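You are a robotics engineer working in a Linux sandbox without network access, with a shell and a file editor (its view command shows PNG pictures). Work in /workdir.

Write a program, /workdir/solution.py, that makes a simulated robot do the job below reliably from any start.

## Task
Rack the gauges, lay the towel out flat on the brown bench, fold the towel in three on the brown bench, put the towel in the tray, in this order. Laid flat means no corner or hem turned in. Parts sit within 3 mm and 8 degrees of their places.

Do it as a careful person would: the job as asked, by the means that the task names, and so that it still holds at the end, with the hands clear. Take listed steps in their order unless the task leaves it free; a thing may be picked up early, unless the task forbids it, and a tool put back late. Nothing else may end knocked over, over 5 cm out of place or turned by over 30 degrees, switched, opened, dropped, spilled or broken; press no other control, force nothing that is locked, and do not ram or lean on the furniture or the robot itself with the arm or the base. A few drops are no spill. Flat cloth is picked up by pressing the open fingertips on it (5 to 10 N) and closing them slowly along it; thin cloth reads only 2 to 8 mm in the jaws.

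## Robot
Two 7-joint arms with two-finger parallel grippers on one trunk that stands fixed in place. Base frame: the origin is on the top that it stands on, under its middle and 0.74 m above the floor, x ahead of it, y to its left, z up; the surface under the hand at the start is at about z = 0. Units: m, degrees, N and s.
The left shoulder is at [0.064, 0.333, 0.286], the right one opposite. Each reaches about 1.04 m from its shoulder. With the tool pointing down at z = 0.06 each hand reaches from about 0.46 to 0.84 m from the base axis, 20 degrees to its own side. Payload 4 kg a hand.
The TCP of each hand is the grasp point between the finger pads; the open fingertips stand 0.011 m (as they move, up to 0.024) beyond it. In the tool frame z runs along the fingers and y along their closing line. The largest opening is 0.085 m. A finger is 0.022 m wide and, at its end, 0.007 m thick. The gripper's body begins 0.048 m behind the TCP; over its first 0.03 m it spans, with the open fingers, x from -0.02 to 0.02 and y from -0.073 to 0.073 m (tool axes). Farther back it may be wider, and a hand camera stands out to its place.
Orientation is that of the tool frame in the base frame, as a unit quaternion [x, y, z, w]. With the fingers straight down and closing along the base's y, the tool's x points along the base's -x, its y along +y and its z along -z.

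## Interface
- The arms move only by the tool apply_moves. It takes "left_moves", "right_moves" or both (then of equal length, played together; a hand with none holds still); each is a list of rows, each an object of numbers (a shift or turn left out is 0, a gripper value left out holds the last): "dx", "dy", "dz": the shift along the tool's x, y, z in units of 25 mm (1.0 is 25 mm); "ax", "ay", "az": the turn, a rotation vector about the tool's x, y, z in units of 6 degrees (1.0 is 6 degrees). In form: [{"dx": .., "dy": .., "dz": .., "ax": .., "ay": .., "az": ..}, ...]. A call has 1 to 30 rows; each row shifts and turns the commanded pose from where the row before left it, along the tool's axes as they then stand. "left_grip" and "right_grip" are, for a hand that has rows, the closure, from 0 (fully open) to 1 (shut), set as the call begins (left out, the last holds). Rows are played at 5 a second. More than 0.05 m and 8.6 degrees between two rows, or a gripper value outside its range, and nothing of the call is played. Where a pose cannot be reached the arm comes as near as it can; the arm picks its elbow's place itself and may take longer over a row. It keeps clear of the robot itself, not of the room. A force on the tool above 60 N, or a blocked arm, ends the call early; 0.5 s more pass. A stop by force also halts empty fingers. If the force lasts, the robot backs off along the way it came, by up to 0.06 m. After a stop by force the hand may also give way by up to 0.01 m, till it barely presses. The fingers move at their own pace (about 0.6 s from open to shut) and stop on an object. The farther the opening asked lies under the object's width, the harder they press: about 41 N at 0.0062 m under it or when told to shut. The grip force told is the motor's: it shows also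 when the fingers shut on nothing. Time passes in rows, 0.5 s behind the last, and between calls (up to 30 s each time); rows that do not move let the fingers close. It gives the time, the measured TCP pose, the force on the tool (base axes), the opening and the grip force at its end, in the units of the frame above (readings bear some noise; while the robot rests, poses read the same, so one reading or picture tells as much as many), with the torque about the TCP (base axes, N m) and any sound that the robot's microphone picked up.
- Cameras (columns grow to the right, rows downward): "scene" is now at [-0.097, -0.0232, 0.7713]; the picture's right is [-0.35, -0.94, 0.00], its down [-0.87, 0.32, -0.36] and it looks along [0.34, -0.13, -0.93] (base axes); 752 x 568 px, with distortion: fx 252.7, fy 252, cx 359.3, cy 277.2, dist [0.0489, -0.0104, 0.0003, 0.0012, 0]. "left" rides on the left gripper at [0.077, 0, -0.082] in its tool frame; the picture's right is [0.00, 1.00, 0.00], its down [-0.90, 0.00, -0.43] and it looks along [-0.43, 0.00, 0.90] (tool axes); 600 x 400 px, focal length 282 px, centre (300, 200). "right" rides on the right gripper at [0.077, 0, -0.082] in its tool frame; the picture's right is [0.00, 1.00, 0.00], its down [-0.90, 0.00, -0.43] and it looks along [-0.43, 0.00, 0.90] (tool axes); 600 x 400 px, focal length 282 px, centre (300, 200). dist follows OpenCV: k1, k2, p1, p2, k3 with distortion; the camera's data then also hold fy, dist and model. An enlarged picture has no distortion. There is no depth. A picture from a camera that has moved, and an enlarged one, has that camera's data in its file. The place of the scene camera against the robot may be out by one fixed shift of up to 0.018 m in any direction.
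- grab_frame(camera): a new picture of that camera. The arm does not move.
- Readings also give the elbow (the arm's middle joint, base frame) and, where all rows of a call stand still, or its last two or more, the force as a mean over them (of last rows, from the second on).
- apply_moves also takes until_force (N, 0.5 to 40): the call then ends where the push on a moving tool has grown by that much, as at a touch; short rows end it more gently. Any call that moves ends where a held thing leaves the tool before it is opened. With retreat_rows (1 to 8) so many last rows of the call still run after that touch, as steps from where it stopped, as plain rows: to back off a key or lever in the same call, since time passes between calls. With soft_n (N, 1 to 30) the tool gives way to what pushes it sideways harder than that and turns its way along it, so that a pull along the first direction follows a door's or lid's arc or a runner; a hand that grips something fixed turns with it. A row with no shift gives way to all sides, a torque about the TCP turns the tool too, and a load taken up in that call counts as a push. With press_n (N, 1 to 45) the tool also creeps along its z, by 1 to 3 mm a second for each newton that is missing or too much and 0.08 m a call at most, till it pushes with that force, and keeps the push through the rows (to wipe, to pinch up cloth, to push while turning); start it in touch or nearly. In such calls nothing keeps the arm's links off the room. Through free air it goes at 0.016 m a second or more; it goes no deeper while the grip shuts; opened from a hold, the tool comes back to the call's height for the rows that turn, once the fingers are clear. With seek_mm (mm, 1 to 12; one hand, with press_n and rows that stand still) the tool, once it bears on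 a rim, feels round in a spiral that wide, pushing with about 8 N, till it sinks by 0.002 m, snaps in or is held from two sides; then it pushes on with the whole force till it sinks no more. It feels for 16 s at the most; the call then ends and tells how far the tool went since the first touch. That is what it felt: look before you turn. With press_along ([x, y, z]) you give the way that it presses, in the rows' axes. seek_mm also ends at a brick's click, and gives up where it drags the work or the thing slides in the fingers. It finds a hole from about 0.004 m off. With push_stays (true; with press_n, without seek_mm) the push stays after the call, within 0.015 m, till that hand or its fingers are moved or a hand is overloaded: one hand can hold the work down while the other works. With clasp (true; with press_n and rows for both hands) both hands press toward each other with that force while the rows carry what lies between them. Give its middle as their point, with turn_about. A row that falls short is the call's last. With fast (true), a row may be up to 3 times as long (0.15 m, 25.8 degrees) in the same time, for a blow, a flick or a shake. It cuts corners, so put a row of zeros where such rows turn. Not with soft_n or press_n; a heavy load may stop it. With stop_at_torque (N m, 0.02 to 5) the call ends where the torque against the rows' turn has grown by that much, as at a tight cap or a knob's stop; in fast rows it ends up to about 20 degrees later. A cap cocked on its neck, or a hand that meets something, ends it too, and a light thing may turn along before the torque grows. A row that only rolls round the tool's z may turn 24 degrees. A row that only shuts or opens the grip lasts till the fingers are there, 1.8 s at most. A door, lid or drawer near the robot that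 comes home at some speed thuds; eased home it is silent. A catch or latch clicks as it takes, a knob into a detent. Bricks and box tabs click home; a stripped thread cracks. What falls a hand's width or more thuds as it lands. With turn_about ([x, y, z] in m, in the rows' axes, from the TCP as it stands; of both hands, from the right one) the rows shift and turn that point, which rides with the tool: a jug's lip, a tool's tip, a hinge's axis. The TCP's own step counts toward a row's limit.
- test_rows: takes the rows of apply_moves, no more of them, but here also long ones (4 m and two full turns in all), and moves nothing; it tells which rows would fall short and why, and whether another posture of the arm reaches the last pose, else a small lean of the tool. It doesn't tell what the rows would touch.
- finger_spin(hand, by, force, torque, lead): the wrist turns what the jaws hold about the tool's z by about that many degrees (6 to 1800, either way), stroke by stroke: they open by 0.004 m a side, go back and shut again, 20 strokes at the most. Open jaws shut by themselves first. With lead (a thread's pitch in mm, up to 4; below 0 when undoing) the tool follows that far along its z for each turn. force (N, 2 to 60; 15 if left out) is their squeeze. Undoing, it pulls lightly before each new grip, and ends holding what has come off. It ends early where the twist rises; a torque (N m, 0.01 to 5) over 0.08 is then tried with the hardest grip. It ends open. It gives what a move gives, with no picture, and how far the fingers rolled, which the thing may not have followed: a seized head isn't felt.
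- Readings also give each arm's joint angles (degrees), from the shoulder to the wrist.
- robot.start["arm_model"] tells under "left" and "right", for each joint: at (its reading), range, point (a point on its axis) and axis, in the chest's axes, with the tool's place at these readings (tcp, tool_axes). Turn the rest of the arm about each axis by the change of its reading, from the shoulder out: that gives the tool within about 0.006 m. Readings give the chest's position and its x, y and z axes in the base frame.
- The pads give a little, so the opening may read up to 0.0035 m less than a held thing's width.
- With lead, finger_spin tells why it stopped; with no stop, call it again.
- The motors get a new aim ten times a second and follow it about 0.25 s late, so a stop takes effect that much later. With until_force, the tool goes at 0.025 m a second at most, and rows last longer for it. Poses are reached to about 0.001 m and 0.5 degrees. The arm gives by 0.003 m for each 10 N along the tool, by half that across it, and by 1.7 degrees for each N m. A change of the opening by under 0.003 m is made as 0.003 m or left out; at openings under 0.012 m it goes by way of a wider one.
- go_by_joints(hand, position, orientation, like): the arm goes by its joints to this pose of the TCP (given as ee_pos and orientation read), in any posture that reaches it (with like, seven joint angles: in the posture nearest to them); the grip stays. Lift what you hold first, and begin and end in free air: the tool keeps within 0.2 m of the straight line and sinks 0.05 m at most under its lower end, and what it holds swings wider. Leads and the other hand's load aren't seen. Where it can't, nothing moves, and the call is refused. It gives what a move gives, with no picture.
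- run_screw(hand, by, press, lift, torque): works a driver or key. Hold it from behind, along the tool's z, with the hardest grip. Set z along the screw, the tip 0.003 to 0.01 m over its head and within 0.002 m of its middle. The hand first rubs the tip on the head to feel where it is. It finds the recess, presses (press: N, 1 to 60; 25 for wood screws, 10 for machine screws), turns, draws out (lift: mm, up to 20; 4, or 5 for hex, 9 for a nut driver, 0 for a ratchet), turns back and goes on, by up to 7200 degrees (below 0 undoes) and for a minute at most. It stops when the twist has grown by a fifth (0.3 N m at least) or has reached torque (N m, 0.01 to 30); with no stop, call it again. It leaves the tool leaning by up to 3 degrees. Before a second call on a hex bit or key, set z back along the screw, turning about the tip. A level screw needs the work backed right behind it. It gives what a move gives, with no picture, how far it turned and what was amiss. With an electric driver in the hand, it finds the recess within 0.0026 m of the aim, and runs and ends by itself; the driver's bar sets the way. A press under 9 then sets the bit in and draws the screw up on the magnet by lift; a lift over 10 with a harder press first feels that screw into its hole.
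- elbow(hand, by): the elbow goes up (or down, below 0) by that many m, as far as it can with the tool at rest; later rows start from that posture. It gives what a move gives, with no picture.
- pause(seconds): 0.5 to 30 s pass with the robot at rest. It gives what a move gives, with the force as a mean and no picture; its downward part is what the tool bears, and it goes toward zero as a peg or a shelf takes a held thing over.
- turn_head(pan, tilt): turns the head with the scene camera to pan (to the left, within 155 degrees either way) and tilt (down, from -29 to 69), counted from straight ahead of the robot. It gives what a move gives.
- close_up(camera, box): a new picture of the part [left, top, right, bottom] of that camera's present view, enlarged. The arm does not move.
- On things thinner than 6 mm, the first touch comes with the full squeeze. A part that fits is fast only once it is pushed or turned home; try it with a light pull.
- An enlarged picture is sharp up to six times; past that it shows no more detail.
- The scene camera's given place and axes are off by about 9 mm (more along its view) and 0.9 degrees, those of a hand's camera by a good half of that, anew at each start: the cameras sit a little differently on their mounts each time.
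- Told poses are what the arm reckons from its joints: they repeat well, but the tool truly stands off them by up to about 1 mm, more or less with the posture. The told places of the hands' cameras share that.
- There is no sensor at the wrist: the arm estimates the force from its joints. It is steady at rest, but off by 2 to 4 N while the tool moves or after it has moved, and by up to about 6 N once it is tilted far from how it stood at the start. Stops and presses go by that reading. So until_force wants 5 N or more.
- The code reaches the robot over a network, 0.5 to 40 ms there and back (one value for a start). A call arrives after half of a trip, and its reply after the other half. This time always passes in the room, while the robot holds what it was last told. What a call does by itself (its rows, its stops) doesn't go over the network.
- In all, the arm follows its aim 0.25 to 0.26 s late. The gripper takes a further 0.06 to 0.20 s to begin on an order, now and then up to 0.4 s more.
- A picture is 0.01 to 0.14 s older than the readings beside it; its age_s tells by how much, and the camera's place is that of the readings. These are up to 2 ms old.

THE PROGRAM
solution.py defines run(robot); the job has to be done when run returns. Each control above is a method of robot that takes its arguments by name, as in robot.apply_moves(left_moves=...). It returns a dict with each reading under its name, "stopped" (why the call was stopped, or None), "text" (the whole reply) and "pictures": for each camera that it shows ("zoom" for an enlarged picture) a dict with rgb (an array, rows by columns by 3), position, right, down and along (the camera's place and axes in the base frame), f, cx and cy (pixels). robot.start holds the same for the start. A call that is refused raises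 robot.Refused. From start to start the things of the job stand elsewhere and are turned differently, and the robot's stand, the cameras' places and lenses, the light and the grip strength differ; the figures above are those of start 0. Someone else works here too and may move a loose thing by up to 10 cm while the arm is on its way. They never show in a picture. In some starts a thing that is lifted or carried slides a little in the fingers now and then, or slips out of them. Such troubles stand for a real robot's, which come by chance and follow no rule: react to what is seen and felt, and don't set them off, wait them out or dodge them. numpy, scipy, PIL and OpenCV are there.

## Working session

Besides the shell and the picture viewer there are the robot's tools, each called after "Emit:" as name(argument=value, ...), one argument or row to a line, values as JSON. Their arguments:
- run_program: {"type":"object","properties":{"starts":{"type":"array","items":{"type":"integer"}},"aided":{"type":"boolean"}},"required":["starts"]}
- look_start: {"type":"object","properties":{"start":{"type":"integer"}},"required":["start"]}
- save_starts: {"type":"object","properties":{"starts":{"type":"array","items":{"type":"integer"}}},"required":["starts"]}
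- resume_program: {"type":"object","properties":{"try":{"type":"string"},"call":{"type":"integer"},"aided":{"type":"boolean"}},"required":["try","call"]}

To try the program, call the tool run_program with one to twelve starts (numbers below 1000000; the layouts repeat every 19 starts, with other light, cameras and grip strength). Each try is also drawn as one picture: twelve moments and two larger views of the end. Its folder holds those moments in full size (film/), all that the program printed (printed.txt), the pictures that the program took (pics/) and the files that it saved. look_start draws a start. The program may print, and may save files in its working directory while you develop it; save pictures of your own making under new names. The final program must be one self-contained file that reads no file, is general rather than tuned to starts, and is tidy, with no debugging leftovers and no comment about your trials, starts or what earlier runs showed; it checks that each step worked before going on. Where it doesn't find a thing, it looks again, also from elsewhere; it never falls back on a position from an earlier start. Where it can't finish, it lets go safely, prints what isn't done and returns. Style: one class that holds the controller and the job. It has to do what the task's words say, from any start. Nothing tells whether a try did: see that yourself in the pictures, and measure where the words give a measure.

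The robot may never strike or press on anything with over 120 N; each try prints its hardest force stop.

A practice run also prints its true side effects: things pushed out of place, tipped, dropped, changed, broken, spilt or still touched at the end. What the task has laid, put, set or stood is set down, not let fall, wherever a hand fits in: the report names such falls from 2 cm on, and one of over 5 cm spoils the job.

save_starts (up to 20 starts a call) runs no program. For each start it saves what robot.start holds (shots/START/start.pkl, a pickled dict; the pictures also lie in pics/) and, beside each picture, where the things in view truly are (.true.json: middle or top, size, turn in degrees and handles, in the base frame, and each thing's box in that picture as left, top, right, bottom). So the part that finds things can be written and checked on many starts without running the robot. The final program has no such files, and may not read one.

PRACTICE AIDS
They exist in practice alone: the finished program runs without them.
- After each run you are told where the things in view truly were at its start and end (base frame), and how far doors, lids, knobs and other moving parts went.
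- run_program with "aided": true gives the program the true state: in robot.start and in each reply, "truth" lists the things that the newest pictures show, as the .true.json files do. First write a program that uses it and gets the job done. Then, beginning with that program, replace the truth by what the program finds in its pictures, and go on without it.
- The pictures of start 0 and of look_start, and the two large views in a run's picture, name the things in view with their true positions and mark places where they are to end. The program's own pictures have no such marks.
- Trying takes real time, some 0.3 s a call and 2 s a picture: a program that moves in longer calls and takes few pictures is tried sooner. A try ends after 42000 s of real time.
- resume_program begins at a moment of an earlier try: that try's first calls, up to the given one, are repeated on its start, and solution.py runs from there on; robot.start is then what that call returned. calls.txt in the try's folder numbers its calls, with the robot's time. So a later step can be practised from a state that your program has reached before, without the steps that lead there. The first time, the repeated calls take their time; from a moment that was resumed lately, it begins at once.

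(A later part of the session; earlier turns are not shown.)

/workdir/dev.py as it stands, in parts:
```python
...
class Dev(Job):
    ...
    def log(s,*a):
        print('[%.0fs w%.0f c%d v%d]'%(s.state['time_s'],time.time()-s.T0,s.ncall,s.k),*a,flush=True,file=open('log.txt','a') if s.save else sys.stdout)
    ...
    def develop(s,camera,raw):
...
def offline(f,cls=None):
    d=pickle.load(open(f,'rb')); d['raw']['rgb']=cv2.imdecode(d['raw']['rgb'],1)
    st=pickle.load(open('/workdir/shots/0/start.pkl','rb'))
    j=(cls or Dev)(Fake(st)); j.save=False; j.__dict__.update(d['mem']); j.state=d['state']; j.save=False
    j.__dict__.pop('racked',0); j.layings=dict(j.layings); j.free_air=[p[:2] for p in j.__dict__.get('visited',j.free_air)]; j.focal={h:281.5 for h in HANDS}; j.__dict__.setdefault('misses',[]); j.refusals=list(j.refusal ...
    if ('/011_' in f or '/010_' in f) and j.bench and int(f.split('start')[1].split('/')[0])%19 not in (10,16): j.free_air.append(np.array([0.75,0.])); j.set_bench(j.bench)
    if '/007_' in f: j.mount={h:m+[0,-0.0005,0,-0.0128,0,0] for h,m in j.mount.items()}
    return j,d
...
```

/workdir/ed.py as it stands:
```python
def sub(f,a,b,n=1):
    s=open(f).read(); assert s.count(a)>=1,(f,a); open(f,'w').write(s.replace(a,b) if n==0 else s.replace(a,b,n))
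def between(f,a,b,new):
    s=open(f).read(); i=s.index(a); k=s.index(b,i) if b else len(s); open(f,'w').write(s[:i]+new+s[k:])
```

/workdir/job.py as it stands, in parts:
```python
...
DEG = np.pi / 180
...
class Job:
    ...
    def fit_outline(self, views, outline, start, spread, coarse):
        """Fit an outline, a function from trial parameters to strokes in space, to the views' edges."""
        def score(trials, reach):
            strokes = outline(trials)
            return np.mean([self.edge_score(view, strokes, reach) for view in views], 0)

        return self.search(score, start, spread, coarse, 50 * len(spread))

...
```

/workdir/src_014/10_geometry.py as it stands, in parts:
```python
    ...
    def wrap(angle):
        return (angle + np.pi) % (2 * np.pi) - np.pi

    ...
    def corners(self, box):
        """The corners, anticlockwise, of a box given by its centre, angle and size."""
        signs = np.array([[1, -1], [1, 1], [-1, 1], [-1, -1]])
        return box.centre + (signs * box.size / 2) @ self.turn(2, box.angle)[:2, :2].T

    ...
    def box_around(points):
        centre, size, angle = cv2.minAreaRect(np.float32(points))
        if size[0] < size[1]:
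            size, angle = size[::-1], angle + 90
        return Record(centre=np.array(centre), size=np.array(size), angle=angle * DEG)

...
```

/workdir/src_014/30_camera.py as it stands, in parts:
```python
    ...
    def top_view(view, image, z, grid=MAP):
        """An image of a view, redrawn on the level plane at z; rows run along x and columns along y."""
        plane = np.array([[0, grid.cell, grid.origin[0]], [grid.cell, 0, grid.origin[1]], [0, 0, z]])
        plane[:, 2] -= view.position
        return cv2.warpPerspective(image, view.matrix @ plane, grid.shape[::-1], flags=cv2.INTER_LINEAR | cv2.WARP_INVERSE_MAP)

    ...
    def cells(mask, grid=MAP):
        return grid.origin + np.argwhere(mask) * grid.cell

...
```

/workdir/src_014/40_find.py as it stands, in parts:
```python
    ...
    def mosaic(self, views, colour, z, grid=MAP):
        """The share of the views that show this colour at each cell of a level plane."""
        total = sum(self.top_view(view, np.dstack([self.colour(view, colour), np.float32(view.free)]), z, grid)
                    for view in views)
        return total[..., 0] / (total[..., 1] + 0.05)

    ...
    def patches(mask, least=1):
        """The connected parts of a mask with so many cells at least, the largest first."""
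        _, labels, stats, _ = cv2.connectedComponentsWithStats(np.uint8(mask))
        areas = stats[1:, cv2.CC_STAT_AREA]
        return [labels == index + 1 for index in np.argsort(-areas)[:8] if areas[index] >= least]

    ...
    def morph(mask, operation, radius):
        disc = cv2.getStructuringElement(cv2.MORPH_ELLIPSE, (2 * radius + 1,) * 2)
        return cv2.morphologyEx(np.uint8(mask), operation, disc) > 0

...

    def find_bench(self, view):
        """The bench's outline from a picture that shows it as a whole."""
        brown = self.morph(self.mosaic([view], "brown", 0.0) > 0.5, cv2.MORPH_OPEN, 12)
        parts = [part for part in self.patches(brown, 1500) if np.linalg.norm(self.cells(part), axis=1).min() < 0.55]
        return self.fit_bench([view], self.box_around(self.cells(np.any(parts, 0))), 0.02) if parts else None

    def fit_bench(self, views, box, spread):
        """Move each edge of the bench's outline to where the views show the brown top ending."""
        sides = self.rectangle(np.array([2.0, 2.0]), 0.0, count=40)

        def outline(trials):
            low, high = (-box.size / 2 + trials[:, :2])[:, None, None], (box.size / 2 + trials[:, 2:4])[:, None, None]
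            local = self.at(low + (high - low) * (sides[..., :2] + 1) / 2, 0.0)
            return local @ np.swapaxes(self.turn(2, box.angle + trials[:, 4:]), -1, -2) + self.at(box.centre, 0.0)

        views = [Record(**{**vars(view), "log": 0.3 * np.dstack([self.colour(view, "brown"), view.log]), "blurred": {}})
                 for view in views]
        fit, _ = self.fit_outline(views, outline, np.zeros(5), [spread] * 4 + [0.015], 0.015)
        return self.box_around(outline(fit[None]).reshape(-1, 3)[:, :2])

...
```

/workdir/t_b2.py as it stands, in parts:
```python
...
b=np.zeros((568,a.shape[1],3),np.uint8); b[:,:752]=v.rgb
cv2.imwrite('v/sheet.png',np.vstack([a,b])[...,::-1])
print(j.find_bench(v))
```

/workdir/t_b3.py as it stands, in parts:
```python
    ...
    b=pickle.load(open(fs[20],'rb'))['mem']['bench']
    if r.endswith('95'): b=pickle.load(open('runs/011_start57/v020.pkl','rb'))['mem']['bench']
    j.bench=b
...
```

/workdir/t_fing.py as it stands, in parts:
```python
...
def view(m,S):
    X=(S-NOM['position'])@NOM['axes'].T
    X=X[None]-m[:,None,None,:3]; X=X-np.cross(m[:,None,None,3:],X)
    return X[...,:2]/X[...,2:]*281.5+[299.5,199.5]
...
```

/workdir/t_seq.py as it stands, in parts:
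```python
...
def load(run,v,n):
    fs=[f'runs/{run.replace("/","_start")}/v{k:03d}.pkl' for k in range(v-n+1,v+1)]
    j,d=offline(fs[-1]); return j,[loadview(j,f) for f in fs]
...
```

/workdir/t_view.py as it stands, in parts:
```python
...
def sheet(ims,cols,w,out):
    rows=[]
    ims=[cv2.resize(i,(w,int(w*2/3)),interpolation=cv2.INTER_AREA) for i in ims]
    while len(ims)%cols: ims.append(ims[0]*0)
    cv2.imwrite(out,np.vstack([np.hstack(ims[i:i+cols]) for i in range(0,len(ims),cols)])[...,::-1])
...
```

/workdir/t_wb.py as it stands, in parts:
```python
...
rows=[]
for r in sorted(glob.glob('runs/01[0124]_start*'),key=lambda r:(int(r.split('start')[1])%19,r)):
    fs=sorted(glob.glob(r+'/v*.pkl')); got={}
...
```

```bash
cd /workdir; cat > t_b4.py <<'EOF'
from dev import *
import glob
def fb(self,view):
    tint = cv2.GaussianBlur(self.top_view(view, view.log[..., ::2] - view.log[..., 1:2], 0.0), (0, 0), 3)
    brown = self.mosaic([view], "brown", 0.0) > 0.1
    alike = (np.abs(tint - np.median(tint[brown], 0)) < [0.06, 0.1]).all(-1) & (self.top_view(view, view.free, 0.0) > 0)
    m=self.morph(alike, cv2.MORPH_OPEN, 12)
    parts = [part for part in self.patches(m, 1500) if np.linalg.norm(self.cells(part), axis=1).min() < 0.55]
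    return (self.box_around(self.cells(np.any(parts, 0))) if parts else None),alike,np.any(parts,0)
ims=[]; rng=np.random.default_rng(1)
for r in sorted(glob.glob('runs/01[0124]_start*'),key=lambda r:(int(r.split('start')[1])%19,r)):
    fs=sorted(glob.glob(r+'/v*.pkl'))
    for k,f in enumerate(fs[:12]):
        d=pickle.load(open(f,'rb'))
        if d['camera']=='scene': break
    j,d=offline(f)
    b=pickle.load(open(fs[20],'rb'))['mem']['bench']
    if r.endswith('95'): b=pickle.load(open('runs/011_start57/v020.pkl','rb'))['mem']['bench']
    s=r[5:]
    for g in ([1,1,1],[1.06,1,0.92],[0.95,1,1.07],[0.95,1,0.93],[1.05,1,1.06]):
        raw=dict(d['raw']); raw['rgb']=np.uint8(np.clip(raw['rgb']*np.array(g),0,255)); v=j.develop('scene',raw)
        box,al,m=fb(j,v)
        e=np.linalg.norm(j.corners(box)[:,None]-j.corners(b),axis=-1).min(1).max()
        s+='  a%4.1f e%.3f'%(j.wrap(4*(box.angle-b.angle))/4/DEG,e)
        if g==[1,1,1]: ims.append(cv2.resize(np.uint8(al*100+m*155)[::-1,::-1],None,fx=.16,fy=.16,interpolation=cv2.INTER_AREA))
    print(s)
cv2.imwrite('v/sheet.png',np.vstack([np.hstack(ims[i:i+8]) for i in range(0,48,8)]))
EOF
python3 t_b4.py
```

```text
010_start38  a-0.4 e0.022  a-0.4 e0.022  a-0.5 e0.024  a-0.4 e0.022  a-0.7 e0.027
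011_start57  a-0.3 e0.023  a-0.4 e0.023  a-0.3 e0.021  a-0.3 e0.023  a-0.3 e0.021
014_start95  a 0.6 e0.014  a 0.6 e0.014  a 0.6 e0.014  a 0.6 e0.011  a 0.6 e0.012
010_start39  a-0.2 e0.022  a-0.2 e0.022  a-0.2 e0.022  a-0.2 e0.023  a-0.2 e0.022
011_start58  a 0.1 e0.040  a-0.2 e0.040  a 0.1 e0.040  a 0.1 e0.040  a 0.1 e0.041
014_start96  a-0.2 e0.038  a-0.2 e0.038  a-0.2 e0.038  a-0.2 e0.038  a-0.2 e0.038
010_start40  a 0.7 e0.012  a 0.7 e0.012  a 0.7 e0.012  a 0.8 e0.026  a 0.8 e0.013
011_start59  a 0.8 e0.037  a 0.8 e0.037  a 0.8 e0.037  a 0.9 e0.036  a 0.8 e0.037
012_start78  a 0.7 e0.042  a 0.6 e0.043  a 0.8 e0.042  a 0.7 e0.038  a 0.6 e0.043
010_start41  a 0.3 e0.071  a 0.3 e0.071  a 0.3 e0.071  a 0.3 e0.071  a 0.3 e0.073
011_start60  a-0.7 e0.023  a-0.7 e0.023  a-0.7 e0.022  a-0.6 e0.020  a-0.7 e0.023
012_start79  a 0.6 e0.024  a 0.5 e0.023  a 0.6 e0.024  a 0.6 e0.024  a 0.6 e0.025
014_start98  a-0.6 e0.030  a-0.6 e0.030  a-0.5 e0.028  a-0.5 e0.028  a-33.1 e0.927
010_start42  a 0.2 e0.033  a 0.2 e0.033  a 0.1 e0.033  a 0.1 e0.033  a 0.2 e0.033
011_start61  a-1.1 e0.041  a-0.6 e0.036  a-1.1 e0.041  a-0.6 e0.037  a-0.7 e0.036
014_start99  a-0.3 e0.015  a-0.3 e0.015  a-0.3 e0.015  a-0.3 e0.015  a-0.2 e0.016Traceback (most recent call last):
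  File "/workdir/t_b4.py", line 23, in <module>
    e=np.linalg.norm(j.corners(box)[:,None]-j.corners(b),axis=-1).min(1).max()
                     ~~~~~~~~~^^^^^
  File "/workdir/job.py", line 126, in corners
    return box.centre + (signs * box.size / 2) @ self.turn(2, box.angle)[:2, :2].T
           ^^^^^^^^^^
AttributeError: 'NoneType' object has no attribute 'centre'
```

View /workdir/v/sheet.png

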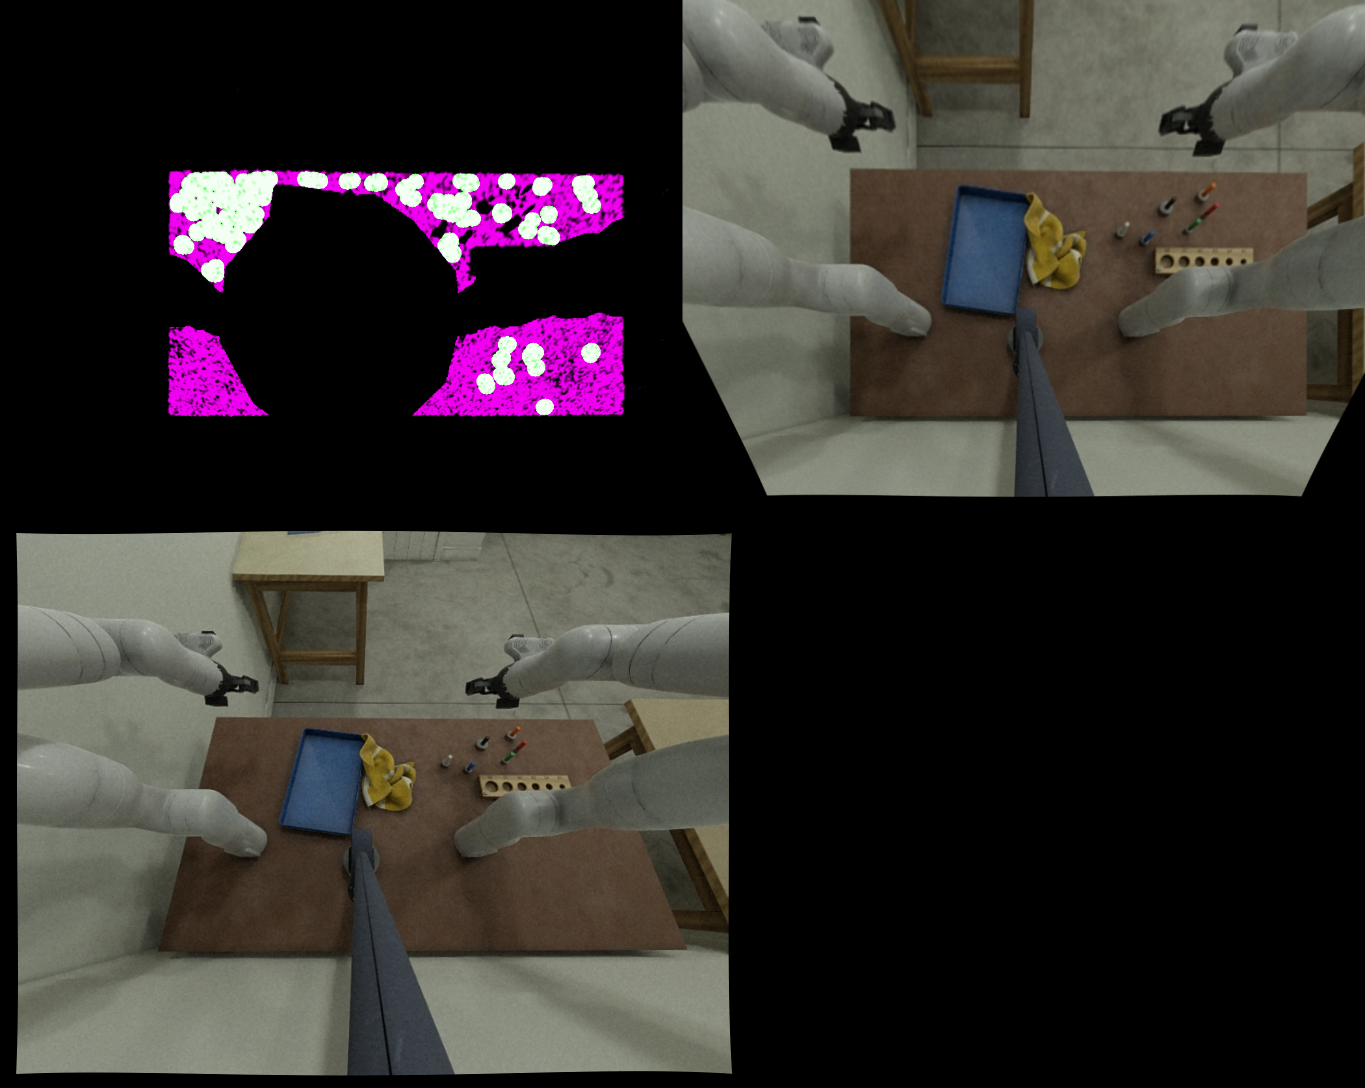

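```bash
cd /workdir; python3 - <<'EOF'
s=open('t_b4.py').read()
a=s.index('    tint ='); b=s.index('    m=self.morph')
s=s[:a]+'''    tint = cv2.GaussianBlur(self.top_view(view, view.log[..., ::2] - view.log[..., 1:2], 0.0), (0, 0), 3)
    seen = self.top_view(view, view.free, 0.0) > 0
    places = self.cells(seen)
    ahead = (np.linalg.norm(places, axis=1) < 0.5) & (places[:, 0] > 0)
    alike = seen & (np.abs(tint - np.median(tint[seen][ahead], 0)) < [0.06, 0.1]).all(-1)
'''+s[b:]
s=s.replace("        e=np.linalg","        if not box: s+='  NONE       '; continue\n        e=np.linalg")
open('t_b4.py','w').write(s)
EOF
python3 t_b4.py
```

```text
010_start38  a-0.4 e0.023  a-0.5 e0.024  a-0.4 e0.023  a-0.4 e0.023  a-0.5 e0.022
011_start57  a-0.3 e0.023  a-0.4 e0.024  a-0.3 e0.023  a-0.3 e0.023  a-0.4 e0.023
014_start95  a 0.6 e0.014  a 0.6 e0.014  a 0.6 e0.014  a 0.6 e0.014  a 0.6 e0.014
010_start39  a-0.2 e0.020  a-0.2 e0.022  a-0.2 e0.020  a-0.2 e0.020  a-0.2 e0.022
011_start58  a 0.1 e0.041  a 0.1 e0.041  a 0.1 e0.041  a 0.1 e0.041  a 0.1 e0.041
014_start96  a-0.2 e0.038  a-0.2 e0.038  a-0.2 e0.038  a-0.2 e0.038  a-0.2 e0.038
010_start40  a 0.7 e0.012  a 0.7 e0.012  a 0.7 e0.012  a 0.7 e0.012  a 0.7 e0.012
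011_start59  a 0.9 e0.036  a 0.8 e0.037  a 0.8 e0.036  a 0.8 e0.036  a 0.9 e0.036
012_start78  a 0.6 e0.043  a 0.6 e0.043  a 0.6 e0.043  a 0.6 e0.043  a 0.5 e0.044
010_start41  a 0.3 e0.073  a 0.3 e0.073  a 0.3 e0.074  a 0.3 e0.074  a 0.3 e0.074
011_start60  a-0.6 e0.025  a-0.5 e0.024  a-0.7 e0.025  a-0.7 e0.025  a-0.6 e0.024
012_start79  a 0.6 e0.025  a 0.6 e0.025  a 0.5 e0.025  a 0.5 e0.025  a 0.6 e0.025
014_start98  a-0.6 e0.030  a-0.5 e0.030  a-0.6 e0.030  a-0.6 e0.030  a-0.6 e0.030
010_start42  a 0.1 e0.034  a 0.1 e0.033  a 0.1 e0.036  a 0.1 e0.036  a 0.1 e0.033
011_start61  a-0.7 e0.036  a-0.9 e0.038  a-0.7 e0.036  a-0.7 e0.036  a-0.7 e0.036
014_start99  a-0.2 e0.016  a-0.3 e0.016  a-0.2 e0.016  a-0.2 e0.016  a-0.3 e0.016
010_start43  a-0.1 e0.031  a-0.1 e0.031  a-0.1 e0.030  a-0.1 e0.030  a-0.1 e0.030
011_start62  a 0.5 e0.045  a 0.5 e0.046  a 0.5 e0.046  a 0.5 e0.046  a 0.5 e0.046
014_start100  a 0.2 e0.010  a 0.3 e0.011  a 0.2 e0.010  a 0.2 e0.010  a 0.3 e0.010
010_start44  a 0.4 e0.037  a 0.4 e0.037  a 0.4 e0.037  a 0.5 e0.038  a 0.4 e0.037
012_start82  a 0.5 e0.038  a 0.5 e0.038  a 0.6 e0.039  a 0.6 e0.039  a 0.5 e0.038
014_start101  a-0.1 e0.040  a-0.1 e0.039  a-0.1 e0.039  a-0.1 e0.040  a-0.1 e0.039
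011_start64  a-0.7 e0.041  a-0.7 e0.039  a-0.7 e0.040  a-0.7 e0.040  a-0.2 e0.035
014_start102  a 0.4 e0.029  a 0.4 e0.029  a 0.4 e0.029  a 0.4 e0.029  a 0.4 e0.029
010_start46  a-1.0 e0.040  a-1.1 e0.040  a-1.1 e0.041  a-1.1 e0.041  a-1.0 e0.039
011_start65  a-0.1 e0.027  a-0.2 e0.027  a-0.1 e0.027  a-0.1 e0.027  a-0.2 e0.027
012_start85  a-1.5 e0.040  a-1.5 e0.040  a-1.5 e0.040  a-1.5 e0.040  a-1.5 e0.039
014_start104  a-0.4 e0.031  a-0.4 e0.031  a-0.4 e0.031  a-0.4 e0.031  a-0.4 e0.031
010_start48  a 0.5 e0.035  a 1.0 e0.051  a 0.5 e0.044  a 0.5 e0.044  a 1.0 e0.051
011_start67  a-1.1 e0.034  a-1.1 e0.034  a-1.0 e0.034  a-1.0 e0.034  a-1.1 e0.034
012_start86  a-1.0 e0.056  a-0.4 e0.049  a-0.4 e0.047  a-0.4 e0.047  a-1.5 e0.063
014_start105  a 0.7 e0.025  a 0.6 e0.024  a 0.7 e0.026  a 0.7 e0.025  a 0.6 e0.024
010_start49  a 0.3 e0.035  a 0.3 e0.035  a 0.3 e0.035  a 0.3 e0.035  a 0.3 e0.035
012_start87  a-0.6 e0.025  a-0.6 e0.025  a-0.4 e0.026  a-0.7 e0.025  a-0.6 e0.025
010_start50  a 0.4 e0.011  a 0.4 e0.011  a 0.4 e0.012  a 0.4 e0.011  a 0.4 e0.011
011_start69  a 0.2 e0.069  a 0.2 e0.069  a 0.2 e0.069  a 0.2 e0.069  a 0.2 e0.069
012_start89  a 0.0 e0.023  a-0.0 e0.023  a 0.0 e0.023  a 0.0 e0.023  a-0.0 e0.023
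012_start90  a-0.0 e0.058  a-0.3 e0.056  a-0.1 e0.058  a-0.1 e0.058  a-0.3 e0.056
011_start72  a 0.0 e0.054  a 0.0 e0.054  a 0.0 e0.055  a 0.0 e0.055  a 0.0 e0.054
012_start91  a 0.6 e0.053  a 0.4 e0.052  a 0.4 e0.052  a 0.5 e0.053  a 0.4 e0.052
014_start110  a 0.4 e0.039  a 0.4 e0.038  a 0.4 e0.039  a 0.4 e0.039  a 0.4 e0.038
010_start54  a-0.5 e0.041  a-0.5 e0.041  a-0.5 e0.041  a-0.5 e0.041  a-0.5 e0.041
011_start73  a-0.5 e0.034  a-0.6 e0.035  a-0.5 e0.034  a-0.5 e0.034  a-0.6 e0.035
012_start92  a-7.2 e0.161  a-7.1 e0.161  a-7.2 e0.161  a-7.2 e0.161  a-7.1 e0.161
014_start111  a-6.0 e0.129  a-6.0 e0.129  a-6.1 e0.130  a-6.1 e0.130  a-5.9 e0.128
012_start93  a-0.3 e0.027  a-0.3 e0.027  a-0.4 e0.029  a-0.4 e0.029  a-0.3 e0.027
014_start112  a 0.8 e0.049  a 0.8 e0.050  a 0.9 e0.051  a 0.9 e0.051  a 0.8 e0.049
012_start94  a 0.5 e0.032  a 0.5 e0.032  a 0.5 e0.032  a 0.5 e0.032  a 0.5 e0.032
```

View /workdir/v/sheet.png

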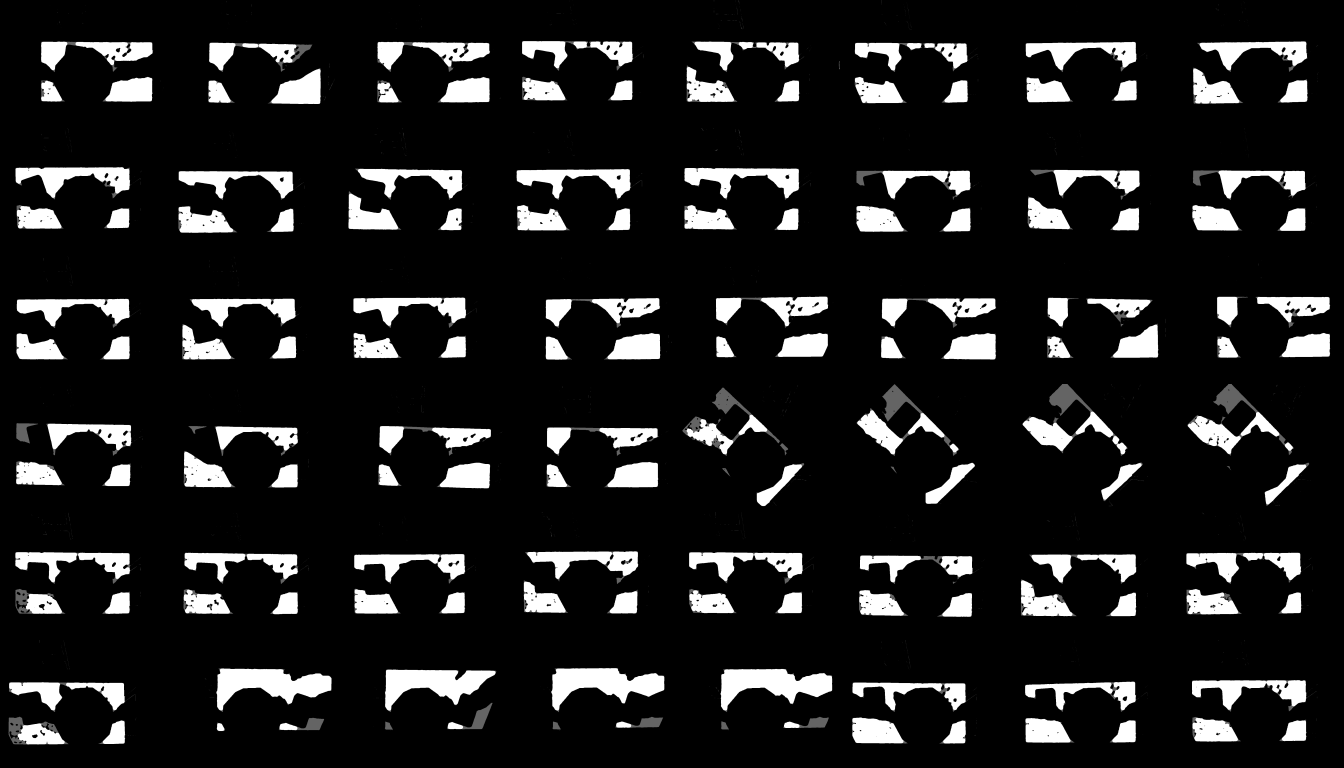

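```bash
cd /workdir; cat ed.py; python3 - <<'EOF'
from ed import *
f='src/40_find.py'
between(f,'    def find_bench(self, view):','    def fit_bench','''    def find_bench(self, view):
        """The bench's outline from a picture that shows it as a whole: all that has the tint of the top before the robot."""
        tint = cv2.GaussianBlur(self.top_view(view, view.log[..., ::2] - view.log[..., 1:2], 0.0), (0, 0), 3)
        seen = self.top_view(view, view.free, 0.0) > 0
        places = self.cells(seen)
        usual = np.median(tint[seen][(np.linalg.norm(places, axis=1) < 0.5) & (places[:, 0] > 0)], 0)
        alike = self.morph(seen & (np.abs(tint - usual) < [0.06, 0.13]).all(-1), cv2.MORPH_OPEN, 8)
        parts = [part for part in self.patches(alike, 1500) if np.linalg.norm(self.cells(part), axis=1).min() < 0.75]
        bench = parts and self.fit_bench([view], self.box_around(self.cells(np.any(parts, 0))), 0.02)
        return bench if bench and bench.score > 0.25 else None

''')
sub(f,'''        fit, _ = self.fit_outline(views, outline, np.zeros(5), [spread] * 4 + [0.015], 0.015)
        return self.box_around(outline(fit[None]).reshape(-1, 3)[:, :2])''','''        fit, score = self.fit_outline(views, outline, np.zeros(5), [spread] * 4 + [0.015], 0.015)
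        return Record(**vars(self.box_around(outline(fit[None]).reshape(-1, 3)[:, :2])), score=score)''')
EOF
./build.sh; sed -n '/def find_bench/,/def find_level/p' job.py; cat > t_b5.py <<'EOF'
from dev import *
import glob
for r in sorted(glob.glob('runs/01[0124]_start*'),key=lambda r:(int(r.split('start')[1])%19,r)):
    fs=sorted(glob.glob(r+'/v*.pkl'))
    for k,f in enumerate(fs[:12]):
        d=pickle.load(open(f,'rb'))
        if d['camera']=='scene': break
    j,d=offline(f)
    b=b0=pickle.load(open(fs[20],'rb'))['mem']['bench']
    if r.endswith('95'): b=pickle.load(open('runs/011_start57/v020.pkl','rb'))['mem']['bench']
    s=r[5:]
    for g in ([1,1,1],[1.06,1,0.92],[0.95,1,1.07]):
        raw=dict(d['raw']); raw['rgb']=np.uint8(np.clip(raw['rgb']*np.array(g),0,255)); v=j.develop('scene',raw)
        box=j.find_bench(v)
        if not box: s+='  NONE       '; continue
        e=np.linalg.norm(j.corners(box)[:,None]-j.corners(b),axis=-1).min(1).max()
        s+='  a%4.1f e%.3f s%.2f'%(j.wrap(4*(box.angle-b.angle))/4/DEG,e,box.score)
    if r.endswith('95'): s+=' BAD FIT %.2f'%j.fit_bench([v],b0,0.02).score
    print(s)
EOF
python3 t_b5.py
```

```text
def sub(f,a,b,n=1):
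    s=open(f).read(); assert s.count(a)>=1,(f,a); open(f,'w').write(s.replace(a,b) if n==0 else s.replace(a,b,n))
def between(f,a,b,new):
    s=open(f).read(); i=s.index(a); k=s.index(b,i) if b else len(s); open(f,'w').write(s[:i]+new+s[k:])
    def find_bench(self, view):
        """The bench's outline from a picture that shows it as a whole: all that has the tint of the top before the robot."""
        tint = cv2.GaussianBlur(self.top_view(view, view.log[..., ::2] - view.log[..., 1:2], 0.0), (0, 0), 3)
        seen = self.top_view(view, view.free, 0.0) > 0
        places = self.cells(seen)
        usual = np.median(tint[seen][(np.linalg.norm(places, axis=1) < 0.5) & (places[:, 0] > 0)], 0)
        alike = self.morph(seen & (np.abs(tint - usual) < [0.06, 0.13]).all(-1), cv2.MORPH_OPEN, 8)
        parts = [part for part in self.patches(alike, 1500) if np.linalg.norm(self.cells(part), axis=1).min() < 0.75]
        bench = parts and self.fit_bench([view], self.box_around(self.cells(np.any(parts, 0))), 0.02)
        return bench if bench and bench.score > 0.25 else None

    def fit_bench(self, views, box, spread):
        """Move each edge of the bench's outline to where the views show the brown top ending."""
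        sides = self.rectangle(np.array([2.0, 2.0]), 0.0, count=40)

        def outline(trials):
            low, high = (-box.size / 2 + trials[:, :2])[:, None, None], (box.size / 2 + trials[:, 2:4])[:, None, None]
            local = self.at(low + (high - low) * (sides[..., :2] + 1) / 2, 0.0)
            return local @ np.swapaxes(self.turn(2, box.angle + trials[:, 4:]), -1, -2) + self.at(box.centre, 0.0)

        views = [Record(**{**vars(view), "log": 0.3 * np.dstack([self.colour(view, "brown"), view.log]), "blurred": {}})
                 for view in views]
        fit, score = self.fit_outline(views, outline, np.zeros(5), [spread] * 4 + [0.015], 0.015)
        return Record(**vars(self.box_around(outline(fit[None]).reshape(-1, 3)[:, :2])), score=score)

    def find_level(self, views, colour, size, z, strokes):
010_start38  a-0.4 e0.033 s0.41  a-0.4 e0.027 s0.41  a-0.4 e0.033 s0.42
011_start57  a-0.4 e0.038 s0.37  a-0.4 e0.038 s0.39  a-0.5 e0.039 s0.34
014_start95  a 0.6 e0.028 s0.37  a 0.6 e0.028 s0.36  a 0.5 e0.027 s0.35 BAD FIT 0.11
010_start39  a-0.3 e0.018 s0.41  a-0.2 e0.021 s0.42  a-0.3 e0.020 s0.38
011_start58  a 0.1 e0.044 s0.36  a 0.2 e0.046 s0.36  a 0.3 e0.043 s0.34
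014_start96  a 0.0 e0.045 s0.33  a 0.0 e0.045 s0.35  a 0.1 e0.045 s0.32
010_start40  a 0.7 e0.015 s0.41  a 0.6 e0.022 s0.40  a 0.7 e0.023 s0.39
011_start59  a 0.9 e0.050 s0.40  a 0.9 e0.050 s0.39  a 0.9 e0.050 s0.38
012_start78  a 0.4 e0.047 s0.34  a 0.4 e0.045 s0.33  a 0.4 e0.045 s0.34
010_start41  a 0.5 e0.082 s0.39  a 0.7 e0.073 s0.40  a 0.6 e0.082 s0.38
011_start60  a-0.6 e0.024 s0.41  a-0.6 e0.026 s0.40  a-0.6 e0.021 s0.37
012_start79  a 0.4 e0.031 s0.41  a 0.5 e0.031 s0.39  a 0.4 e0.029 s0.41
014_start98  a-0.6 e0.038 s0.35  a-0.7 e0.038 s0.36  a-0.6 e0.035 s0.40
010_start42  a 0.2 e0.046 s0.43  a 0.1 e0.045 s0.42  a 0.2 e0.045 s0.38
011_start61  a-0.6 e0.033 s0.38  a-0.6 e0.033 s0.38  a-0.6 e0.032 s0.37
014_start99  a-0.2 e0.027 s0.38  a-0.2 e0.027 s0.38  a-0.2 e0.027 s0.37
010_start43  a-0.1 e0.043 s0.39  a-0.1 e0.044 s0.39  a-0.2 e0.044 s0.38
011_start62  a 0.6 e0.054 s0.37  a 0.6 e0.050 s0.39  a 0.6 e0.054 s0.31
014_start100  a 0.3 e0.025 s0.44  a 0.3 e0.013 s0.43  a 0.3 e0.025 s0.44
010_start44  a 0.3 e0.047 s0.43  a 0.3 e0.047 s0.42  a 0.3 e0.047 s0.42
012_start82  a 0.5 e0.035 s0.38  a 0.5 e0.036 s0.39  a 0.5 e0.035 s0.31
014_start101  a-0.3 e0.040 s0.40  a-0.3 e0.039 s0.40  a-0.3 e0.039 s0.40
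011_start64  a-0.9 e0.045 s0.41  a-1.0 e0.046 s0.41  a-1.0 e0.046 s0.39
014_start102  a 0.7 e0.035 s0.41  a 0.7 e0.035 s0.41  a 0.6 e0.033 s0.41
010_start46  a-1.1 e0.043 s0.38  a-1.1 e0.043 s0.39  a-1.1 e0.042 s0.39
011_start65  a-0.4 e0.040 s0.40  a-0.3 e0.040 s0.40  a-0.3 e0.040 s0.39
012_start85  a-1.5 e0.039 s0.43  a-1.5 e0.043 s0.41  a-1.5 e0.041 s0.38
014_start104  a-0.4 e0.045 s0.44  a-0.4 e0.045 s0.44  a-0.4 e0.045 s0.44
010_start48  a 1.0 e0.061 s0.31  a 1.0 e0.056 s0.33  a 1.0 e0.055 s0.36
011_start67  a-0.4 e0.038 s0.35  a-0.4 e0.038 s0.35  a-0.4 e0.037 s0.35
012_start86  a-2.0 e0.067 s0.35  a-2.0 e0.067 s0.35  a-2.0 e0.065 s0.35
014_start105  a-0.7 e0.024 s0.30  a-0.7 e0.025 s0.32  a-0.7 e0.025 s0.35
010_start49  a 0.1 e0.034 s0.40  a 0.1 e0.034 s0.40  a 0.1 e0.033 s0.40
012_start87  a-0.5 e0.026 s0.37  a-0.5 e0.025 s0.37  a-0.5 e0.024 s0.37
010_start50  a 0.3 e0.016 s0.41  a 0.3 e0.016 s0.41  a 0.3 e0.016 s0.43
011_start69  a 0.3 e0.063 s0.34  a 0.3 e0.063 s0.35  a 0.3 e0.061 s0.37
012_start89  a-0.2 e0.021 s0.39  a-0.2 e0.023 s0.40  a-0.2 e0.024 s0.32
012_start90  a-0.0 e0.058 s0.37  a 0.0 e0.058 s0.38  a 0.0 e0.057 s0.37
011_start72  a-0.2 e0.064 s0.42  a-0.2 e0.064 s0.42  a-0.1 e0.063 s0.42
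012_start91  a 0.7 e0.056 s0.42  a 0.6 e0.056 s0.42  a 0.6 e0.056 s0.42
014_start110  a 0.2 e0.047 s0.40  a 0.2 e0.047 s0.39  a 0.2 e0.047 s0.39
010_start54  a-0.2 e0.034 s0.31  a-0.2 e0.034 s0.31  a-0.1 e0.034 s0.33
011_start73  a-0.3 e0.015 s0.35  a-0.3 e0.016 s0.35  a-0.3 e0.016 s0.35
012_start92  a 0.9 e0.059 s0.33  a 0.9 e0.059 s0.33  a 1.0 e0.058 s0.34
014_start111  a 0.8 e0.034 s0.32  a 0.7 e0.033 s0.32  a 0.7 e0.034 s0.30
012_start93  a-0.2 e0.030 s0.41  a-0.2 e0.039 s0.41  a-0.2 e0.039 s0.41
014_start112  a 1.2 e0.055 s0.39  a 1.2 e0.054 s0.38  a 1.2 e0.055 s0.30
012_start94  a 0.3 e0.032 s0.40  a 0.3 e0.032 s0.40  a 0.3 e0.030 s0.41
```

```bash
cd /workdir; sed -i 's/bench.score > 0.25/bench.score > 0.21/' src/40_find.py; ./build.sh; ./tw.sh 014/96 014/98 014/99 014/100 014/101 014/102 014/104 014/105 014/110 014/111 014/112; grep -h -e '!!' -e alone -e free -e raised runs/014_*/log.txt | cut -c1-200 | head -40
```

```text
== 014/96 !stopped in row Gok@208 
  c126 v39 a0.32 T0.33 3.6:0.28p r0l90 P8/4 !stopped in row sp351 raised raised 
  c153 v43 a0.81 T0.81 2.2:0.44e l292r270 P4/6 
  c176 v47 a0.92 T0.93 0.0:0.44e r270l90 P4/4 
  c196 v50 a0.98 T1.0 flat?438/275/2/5/19 FLAT fold P4/5 car4/5 
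  c217 v53 a0.65 T0.67 fold2?288/279/18/4/1000 fold P6/4 car6/4 
  c238 v56 a0.33 T0.34 fold1?143/286/9/8/1003 slid3 stow P7/8 car7/8 
  c276 v63 a0.34 T0.34 STOWED?-26/297/150/340 Gok@589 slid3 done@630 w2982
== 014/98 Gok@215 slid3 
  c144 v42 a0.40 T0.4 2.8:0.28p l90r0 P4/4 sp253 
  c171 v46 a0.97 T0.99 flat?434/275/15/9/14 FLAT fold P3/4 car3/4 
  c192 v49 a0.66 T0.69 fold2?294/276/17/6/1006 fold P4/6 car4/4 
  c212 v52 a0.33 T0.34 fold1?140/288/50/14/1028 
  c214 v53 a0.34 T0.34 0.4:0.28e r0l90 P7/6 
  c236 v56 a0.35 T0.35 3.8:0.44p r270l90 P6/4 sp328 
  c271 v63 a0.66 T0.67 3.1:0.44e l292r90 P3/5 
  c291 v66 a0.75 T0.76 1.3:0.28e r0l90 P6/4 
  c313 v69 a0.97 T1.0 flat?435/278/10/7/30 FLAT fold P4/3 car4/3 
  c333 v72 a0.65 T0.67 fold2?291/278/11/4/1000 fold P2/6 car2/6 
  c352 v75 a0.33 T0.34 fold1?148/278/4/5/1000 slid3 stow P7/9 car7/8 
  c388 v82 a0.33 T0.33 STOWED?-24/284/164/331 Gok@910 slid3 done@939 w5072
== 014/99 !stopped in row !joints stopped right Gok@273 
  c162 v50 a0.29 T0.29 4.7:0.44p l90r270 P4/3 sp438 
  c185 v53 a0.70 T0.7 0.7:0.28e r0l90 P5/6 
  c206 v56 a0.97 T0.98 flat?433/278/10/6/38 FLAT fold P4/4 car4/4 
  c227 v59 a0.66 T0.67 fold2?293/279/13/5/1000 fold P6/4 car6/4 
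  c247 v62 a0.33 T0.33 fold1?143/285/7/2/1000 slid3 stow P10/7 car10/7 
  c285 v69 a0.33 T0.35 STOWED?-23/287/155/333 Gok@587 slid3 done@629 w2817
== 014/100 !stopped in row Gok@202 
  c124 v39 a0.31 T0.31 3.8:0.28p r180l270 P4/5 sp414 !None right hand !None right hand !None right hand 
  c150 v42 a0.88 T0.91 1.4:0.44e l292r90 P5/5 
  c172 v46 a0.97 T0.98 flat?439/273/6/6/-2 0.5:0.44e r90l270 P3/5 
  c192 v49 a0.98 T0.99 flat?440/276/4/6/40 FLAT fold P4/4 car4/4 
  c211 v52 a0.66 T0.69 fold2?295/278/5/3/1000 fold P6/5 car6/5 
  c232 v55 a0.32 T0.32 fold1?140/280/28/8/1000 slid3 stow P7/10 car6/9 
  c269 v62 a0.36 T0.38 STOWED?-12/294/172/369 Gok@586 slid3 done@615 w3029
== 014/101 !stopped in row !ref 0.093 0.093 travel put_gauge !ref 0.093 0.093 travel put_gauge !ref 0.093 0.093 travel put_gauge Gok@265 slid3 
  c173 v53 a0.29 T0.29 5.4:0.44p l90r270 P3/7 sp410 
  c207 v60 a0.79 T0.82 3.4:0.44p r270l270 P4/6 sp459 
  c232 v64 a0.96 T0.99 flat?434/275/4/5/23 FLAT fold P5/4 car5/4 
  c257 v68 a0.64 T0.67 fold2?280/280/10/8/1009 fold P4/6 car4/6 
  c276 v71 a0.34 T0.36 fold1?150/287/6/8/1001 slid3 stow P8/7 car8/7 
  c316 v78 a0.34 T0.35 STOWED?-24/294/155/347 Gok@670 slid3 done@704 w3463
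== 014/102 Gok@196 slid3 
  c141 v42 a0.29 T0.29 3.9:0.28p r90l270 P3/7 sp284 
  c169 v46 a0.83 T0.82 0.9:0.44e r270l90 P5/6 
  c193 v50 a0.86 T0.87 1.5:0.44e l0r270 P7/6 
  c217 v54 a0.85 T0.85 1.3:0.44e r90l270 P5/10 
  c241 v58 a0.84 T0.84 1.2:0.44e l270r248 P8/4 
  c265 v62 a0.84 T0.84 1.2:0.44e r90l270 P5/9 
  c289 v66 a0.85 T0.84 1.0:0.28e r270l90 P5/4 
  c314 v70 a0.99 T0.99 flat?438/280/12/5/15 FLAT fold P7/6 car7/6 
  c333 v73 a0.66 T0.67 fold2?292/279/21/5/1000 fold P4/4 car4/4 
  c354 v76 a0.35 T0.36 fold1?153/287/18/6/1000 stow P14/14 car14/14 
  c379 v81 a0.31 T0.32 STOWED?-16/293/148/312 Gok@842 slid3 done@878 w4573
== 014/104 !joints stopped right Gok@235 slid3 
  c166 v49 a0.31 T0.32 3.1:0.28p r112l270 P8/5 sp394 !None right hand !None right hand !None right hand 
  c195 v53 a0.78 T0.82 1.9:0.44e l90r270 P4/4 
  c219 v57 a0.94 T0.96 0.3:0.44e r270l270 P6/4 
  c243 v61 a0.96 T0.99 flat?431/276/2/7/43 FLAT fold P4/4 car4/4 
  c267 v65 a0.64 T0.68 fold2?284/278/11/5/1002 fold P4/4 car4/4 
  c287 v68 a0.34 T0.36 fold1?150/285/13/8/999 stow P7/12 car8/12 
  c314 v73 a0.33 T0.32 STOWED?-24/297/146/332 Gok@677 slid3 done@715 w3503
== 014/105 !joints stopped left !stopped in row Gok@241 
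  c133 v39 a0.30 T0.31 4.7:0.28p l90r270 P4/7 sp286 
  c157 v42 a0.80 T0.82 1.3:0.44e r270l270 P6/3 
  c177 v45 a0.85 T0.85 1.8:0.44e l270r90 P6/4 
  c197 v48 a0.84 T0.84 0.8:0.44e r90l270 P4/7 
  c217 v51 a0.83 T0.84 1.9:0.44e l270r90 P7/4 
  c237 v54 a0.86 T0.87 0.5:0.44e r90l270 P6/6 
  c261 v58 a0.96 T0.98 flat?433/275/0/8/27 FLAT fold P4/4 car4/4 
  c280 v61 a0.64 T0.67 fold2?284/280/15/5/1000 fold P4/4 car4/4 
  c299 v64 a0.31 T0.32 fold1?138/284/5/8/999 stow P14/8 car11/7 
  c326 v69 a0.30 T0.31 STOWED?-17/297/138/309 Gok@720 done@726 w3851
== 014/110 Gok@198 
  c126 v39 a0.31 T0.32 3.0:0.28p r0l90 P8/4 !stopped in row sp358 raised raised !None left hand !ref 0.004 -0.027 travel rest 
  c154 v42 a0.35 T0.36 3.7:0.44p l90r270 P4/6 sp469 
  c177 v45 a0.58 T0.59 4.1:0.44p r270l90 P6/4 sp438 
  c200 v48 a0.60 T0.62 2.0:0.28e l0r0 P4/4 
  c222 v51 a0.95 T0.97 flat?438/270/7/16/13 0.5:0.44e l90r270 P4/4 
  c244 v55 a0.96 T0.99 flat?436/274/5/8/14 FLAT fold P4/4 car4/4 
  c263 v58 a0.65 T0.69 fold2?292/278/9/5/1000 fold P6/6 car6/6 
  c282 v61 a0.31 T0.32 fold1?137/285/18/5/1000 slid3 stow P7/9 car5/9 !None right hand 
  c321 v68 a0.35 T0.37 STOWED?-23/287/165/352 Gok@707 slid3 done@738 w4302
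== 014/111 Gok@212 
  c126 v39 a0.31 T0.29 6.1:0.0e l45 P7 
  c144 v41 a0.48 T0.47 3.7:0.44p r90l270 P4/5 sp385 
  c170 v45 a0.98 T0.98 flat?440/275/13/8/15 FLAT fold P4/4 car4/4 
  c190 v48 a0.68 T0.68 fold2?297/282/10/7/1004 fold P4/5 car4/5 
  c210 v51 a0.36 T0.35 fold1?152/290/11/4/1005 slid3 stow P12/10 car12/10 
  c246 v58 a0.35 T0.37 STOWED?-21/287/168/355 Gok@531 slid3 done@562 w2787
== 014/112 Gok@221 
  c138 v43 a0.32 T0.33 3.8:0.28p r0l90 P7/6 !stopped in row sp359 raised raised !None left hand 
  c168 v46 a0.24 T0.25 4.2:0.44p l90r90 P6/5 sp364 
  c191 v49 a0.74 T0.75 3.7:0.44e l0r0 P4/4 
  c213 v53 a0.64 T0.65 1.0:0.28e l90r0 P4/5 
  c235 v57 a0.98 T0.98 flat?437/279/10/9/8 FLAT fold P4/4 car4/4 
  c254 v60 a0.66 T0.68 fold2?295/279/7/3/1000 fold P5/4 car5/4 
  c274 v63 a0.32 T0.33 fold1?141/283/27/7/999 slid3 stow P8/14 car6/14 
  c311 v70 a0.34 T0.35 STOWED?-16/290/167/343 Gok@694 slid3 done@725 w3823
[123s w423 c58 v21] !! stopped in row 2 (left hand): it sank and bears again, or is held from two sides; the commanded pose is now the measured one []
[279s w1100 c140 v41] !! None ['right hand out of reach, approached as far as the arm can: row 22 (row 22: joint 4 at its end (1 is at the shoulder); short by 0.011 m and 0.0 degrees)']
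[284s w1130 c143 v41] !! None ['right hand out of reach, approached as far as the arm can: row 1 (row 1: joint 4 at its end (1 is at the shoulder); short by 0.021 m and 0.0 degrees)']
[286s w1132 c144 v41] !! None ['right hand out of reach, approached as far as the arm can: row 2 (row 2: joint 4 at its end (1 is at the shoulder); short by 0.025 m and 0.0 degrees)']
[157s w599 c97 v32] !! stopped in row 7 (right hand): the held thing left the tool; the commanded pose is now the measured one []
[221s w861 c131 v44] !! refused go_by_joints it found no way there; nothing moved ('right', array([ 0.2548, -0.611 ,  0.14  ]), np.float64(0.093), np.float64(0.093), 'travel', 'put_gauge')
[221s w861 c131 v44] !! refused go_by_joints it found no way there; nothing moved ('right', array([ 0.2548, -0.611 ,  0.14  ]), np.float64(0.093), np.float64(0.093), 'travel', 'put_gauge')
[221s w862 c131 v44] !! refused go_by_joints it found no way there; nothing moved ('right', array([ 0.2548, -0.611 ,  0.14  ]), np.float64(0.093), np.float64(0.093), 'travel', 'put_gauge')
[145s w480 c84 v28] !! joints stopped (right hand): the held thing left the tool; the commanded pose is now the measured one
[356s w1427 c182 v51] !! None ['right hand out of reach, approached as far as the arm can: row 21 (row 21: joint 4 at its end (1 is at the shoulder); short by 0.009 m and 0.0 degrees)']
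[361s w1466 c185 v51] !! None ['right hand out of reach, approached as far as the arm can: row 1 (row 1: joint 4 at its end (1 is at the shoulder); short by 0.027 m and 0.0 degrees)']
[362s w1471 c186 v51] !! None ['right hand out of reach, approached as far as the arm can: row 1 (row 1: joint 4 at its end (1 is at the shoulder); short by 0.009 m and 0.0 degrees)']
[34s w111 c11 v6] !! joints stopped (left hand): the arm was blocked (upper arm on something outside); the commanded pose is now the measured one
[172s w547 c80 v25] !! stopped in row 2 (left hand): it sank and bears again, or is held from two sides; the commanded pose is now the measured one []
[259s w1005 c139 v41] !! stopped in row 14 (left hand): the arm was blocked (arm near the other arm); the commanded pose is now the measured one []
[261s w1034 c141 v41] raised left [-64.8, 32.0, -75.6, 52.1, 15.3, 101.4, 4.0]
[264s w1072 c143 v41] raised left [-62.0, 32.5, -91.6, 57.7, 38.5, 102.8, -9.9]
[266s w1097 c144 v41] !! None ['left hand out of reach, approached as far as the arm can: row 4 (row 4: the arm would meet the other arm; short by 0.014 m and 4.0 degrees)']
[266s w1097 c144 v41] alone right
[268s w1119 c145 v41] !! refused go_by_joints it found no way there; nothing moved ('left', array([0.3467, 0.5307, 0.25  ]), np.float64(0.004), np.float64(-0.027), 'travel', 'rest')
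[684s w4105 c314 v66] !! None ['right hand out of reach, approached as far as the arm can: row 2 (row 2: joint 4 at its end (1 is at the shoulder); short by 0.021 m and 0.0 degrees)']
[293s w1063 c151 v45] !! stopped in row 14 (left hand): the arm was blocked (arm near the other arm); the commanded pose is now the measured one []
[295s w1090 c153 v45] raised left [-64.1, 32.7, -76.8, 51.3, 16.4, 102.1, 3.0]
[298s w1142 c155 v45] raised left [-62.1, 32.0, -90.3, 57.6, 36.9, 102.2, -9.0]
[300s w1167 c156 v45] !! None ['left hand out of reach, approached as far as the arm can: row 4 (row 4: the arm would meet the other arm; short by 0.02 m and 5.0 degrees)', 'right hand out of reach, a
[300s w1167 c156 v45] alone right
[121s w375 c58 v21] !! stopped in row 2 (left hand): it sank and bears again, or is held from two sides; the commanded pose is now the measured one []
[264s w955 c139 v41] !! stopped in row 12 (left hand): the arm was blocked (arm near the other arm); the commanded pose is now the measured one []
[267s w980 c141 v41] raised left [-64.3, 28.8, -68.0, 53.2, 9.0, 100.5, 7.1]
[270s w1010 c143 v41] raised left [-63.2, 27.7, -84.8, 59.6, 32.3, 99.5, -6.7]
[171s w517 c99 v32] !! stopped in row 7 (right hand): the held thing left the tool; the commanded pose is now the measured one []
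[197s w591 c112 v36] !! joints stopped (right hand): the held thing left the tool; the commanded pose is now the measured one
```

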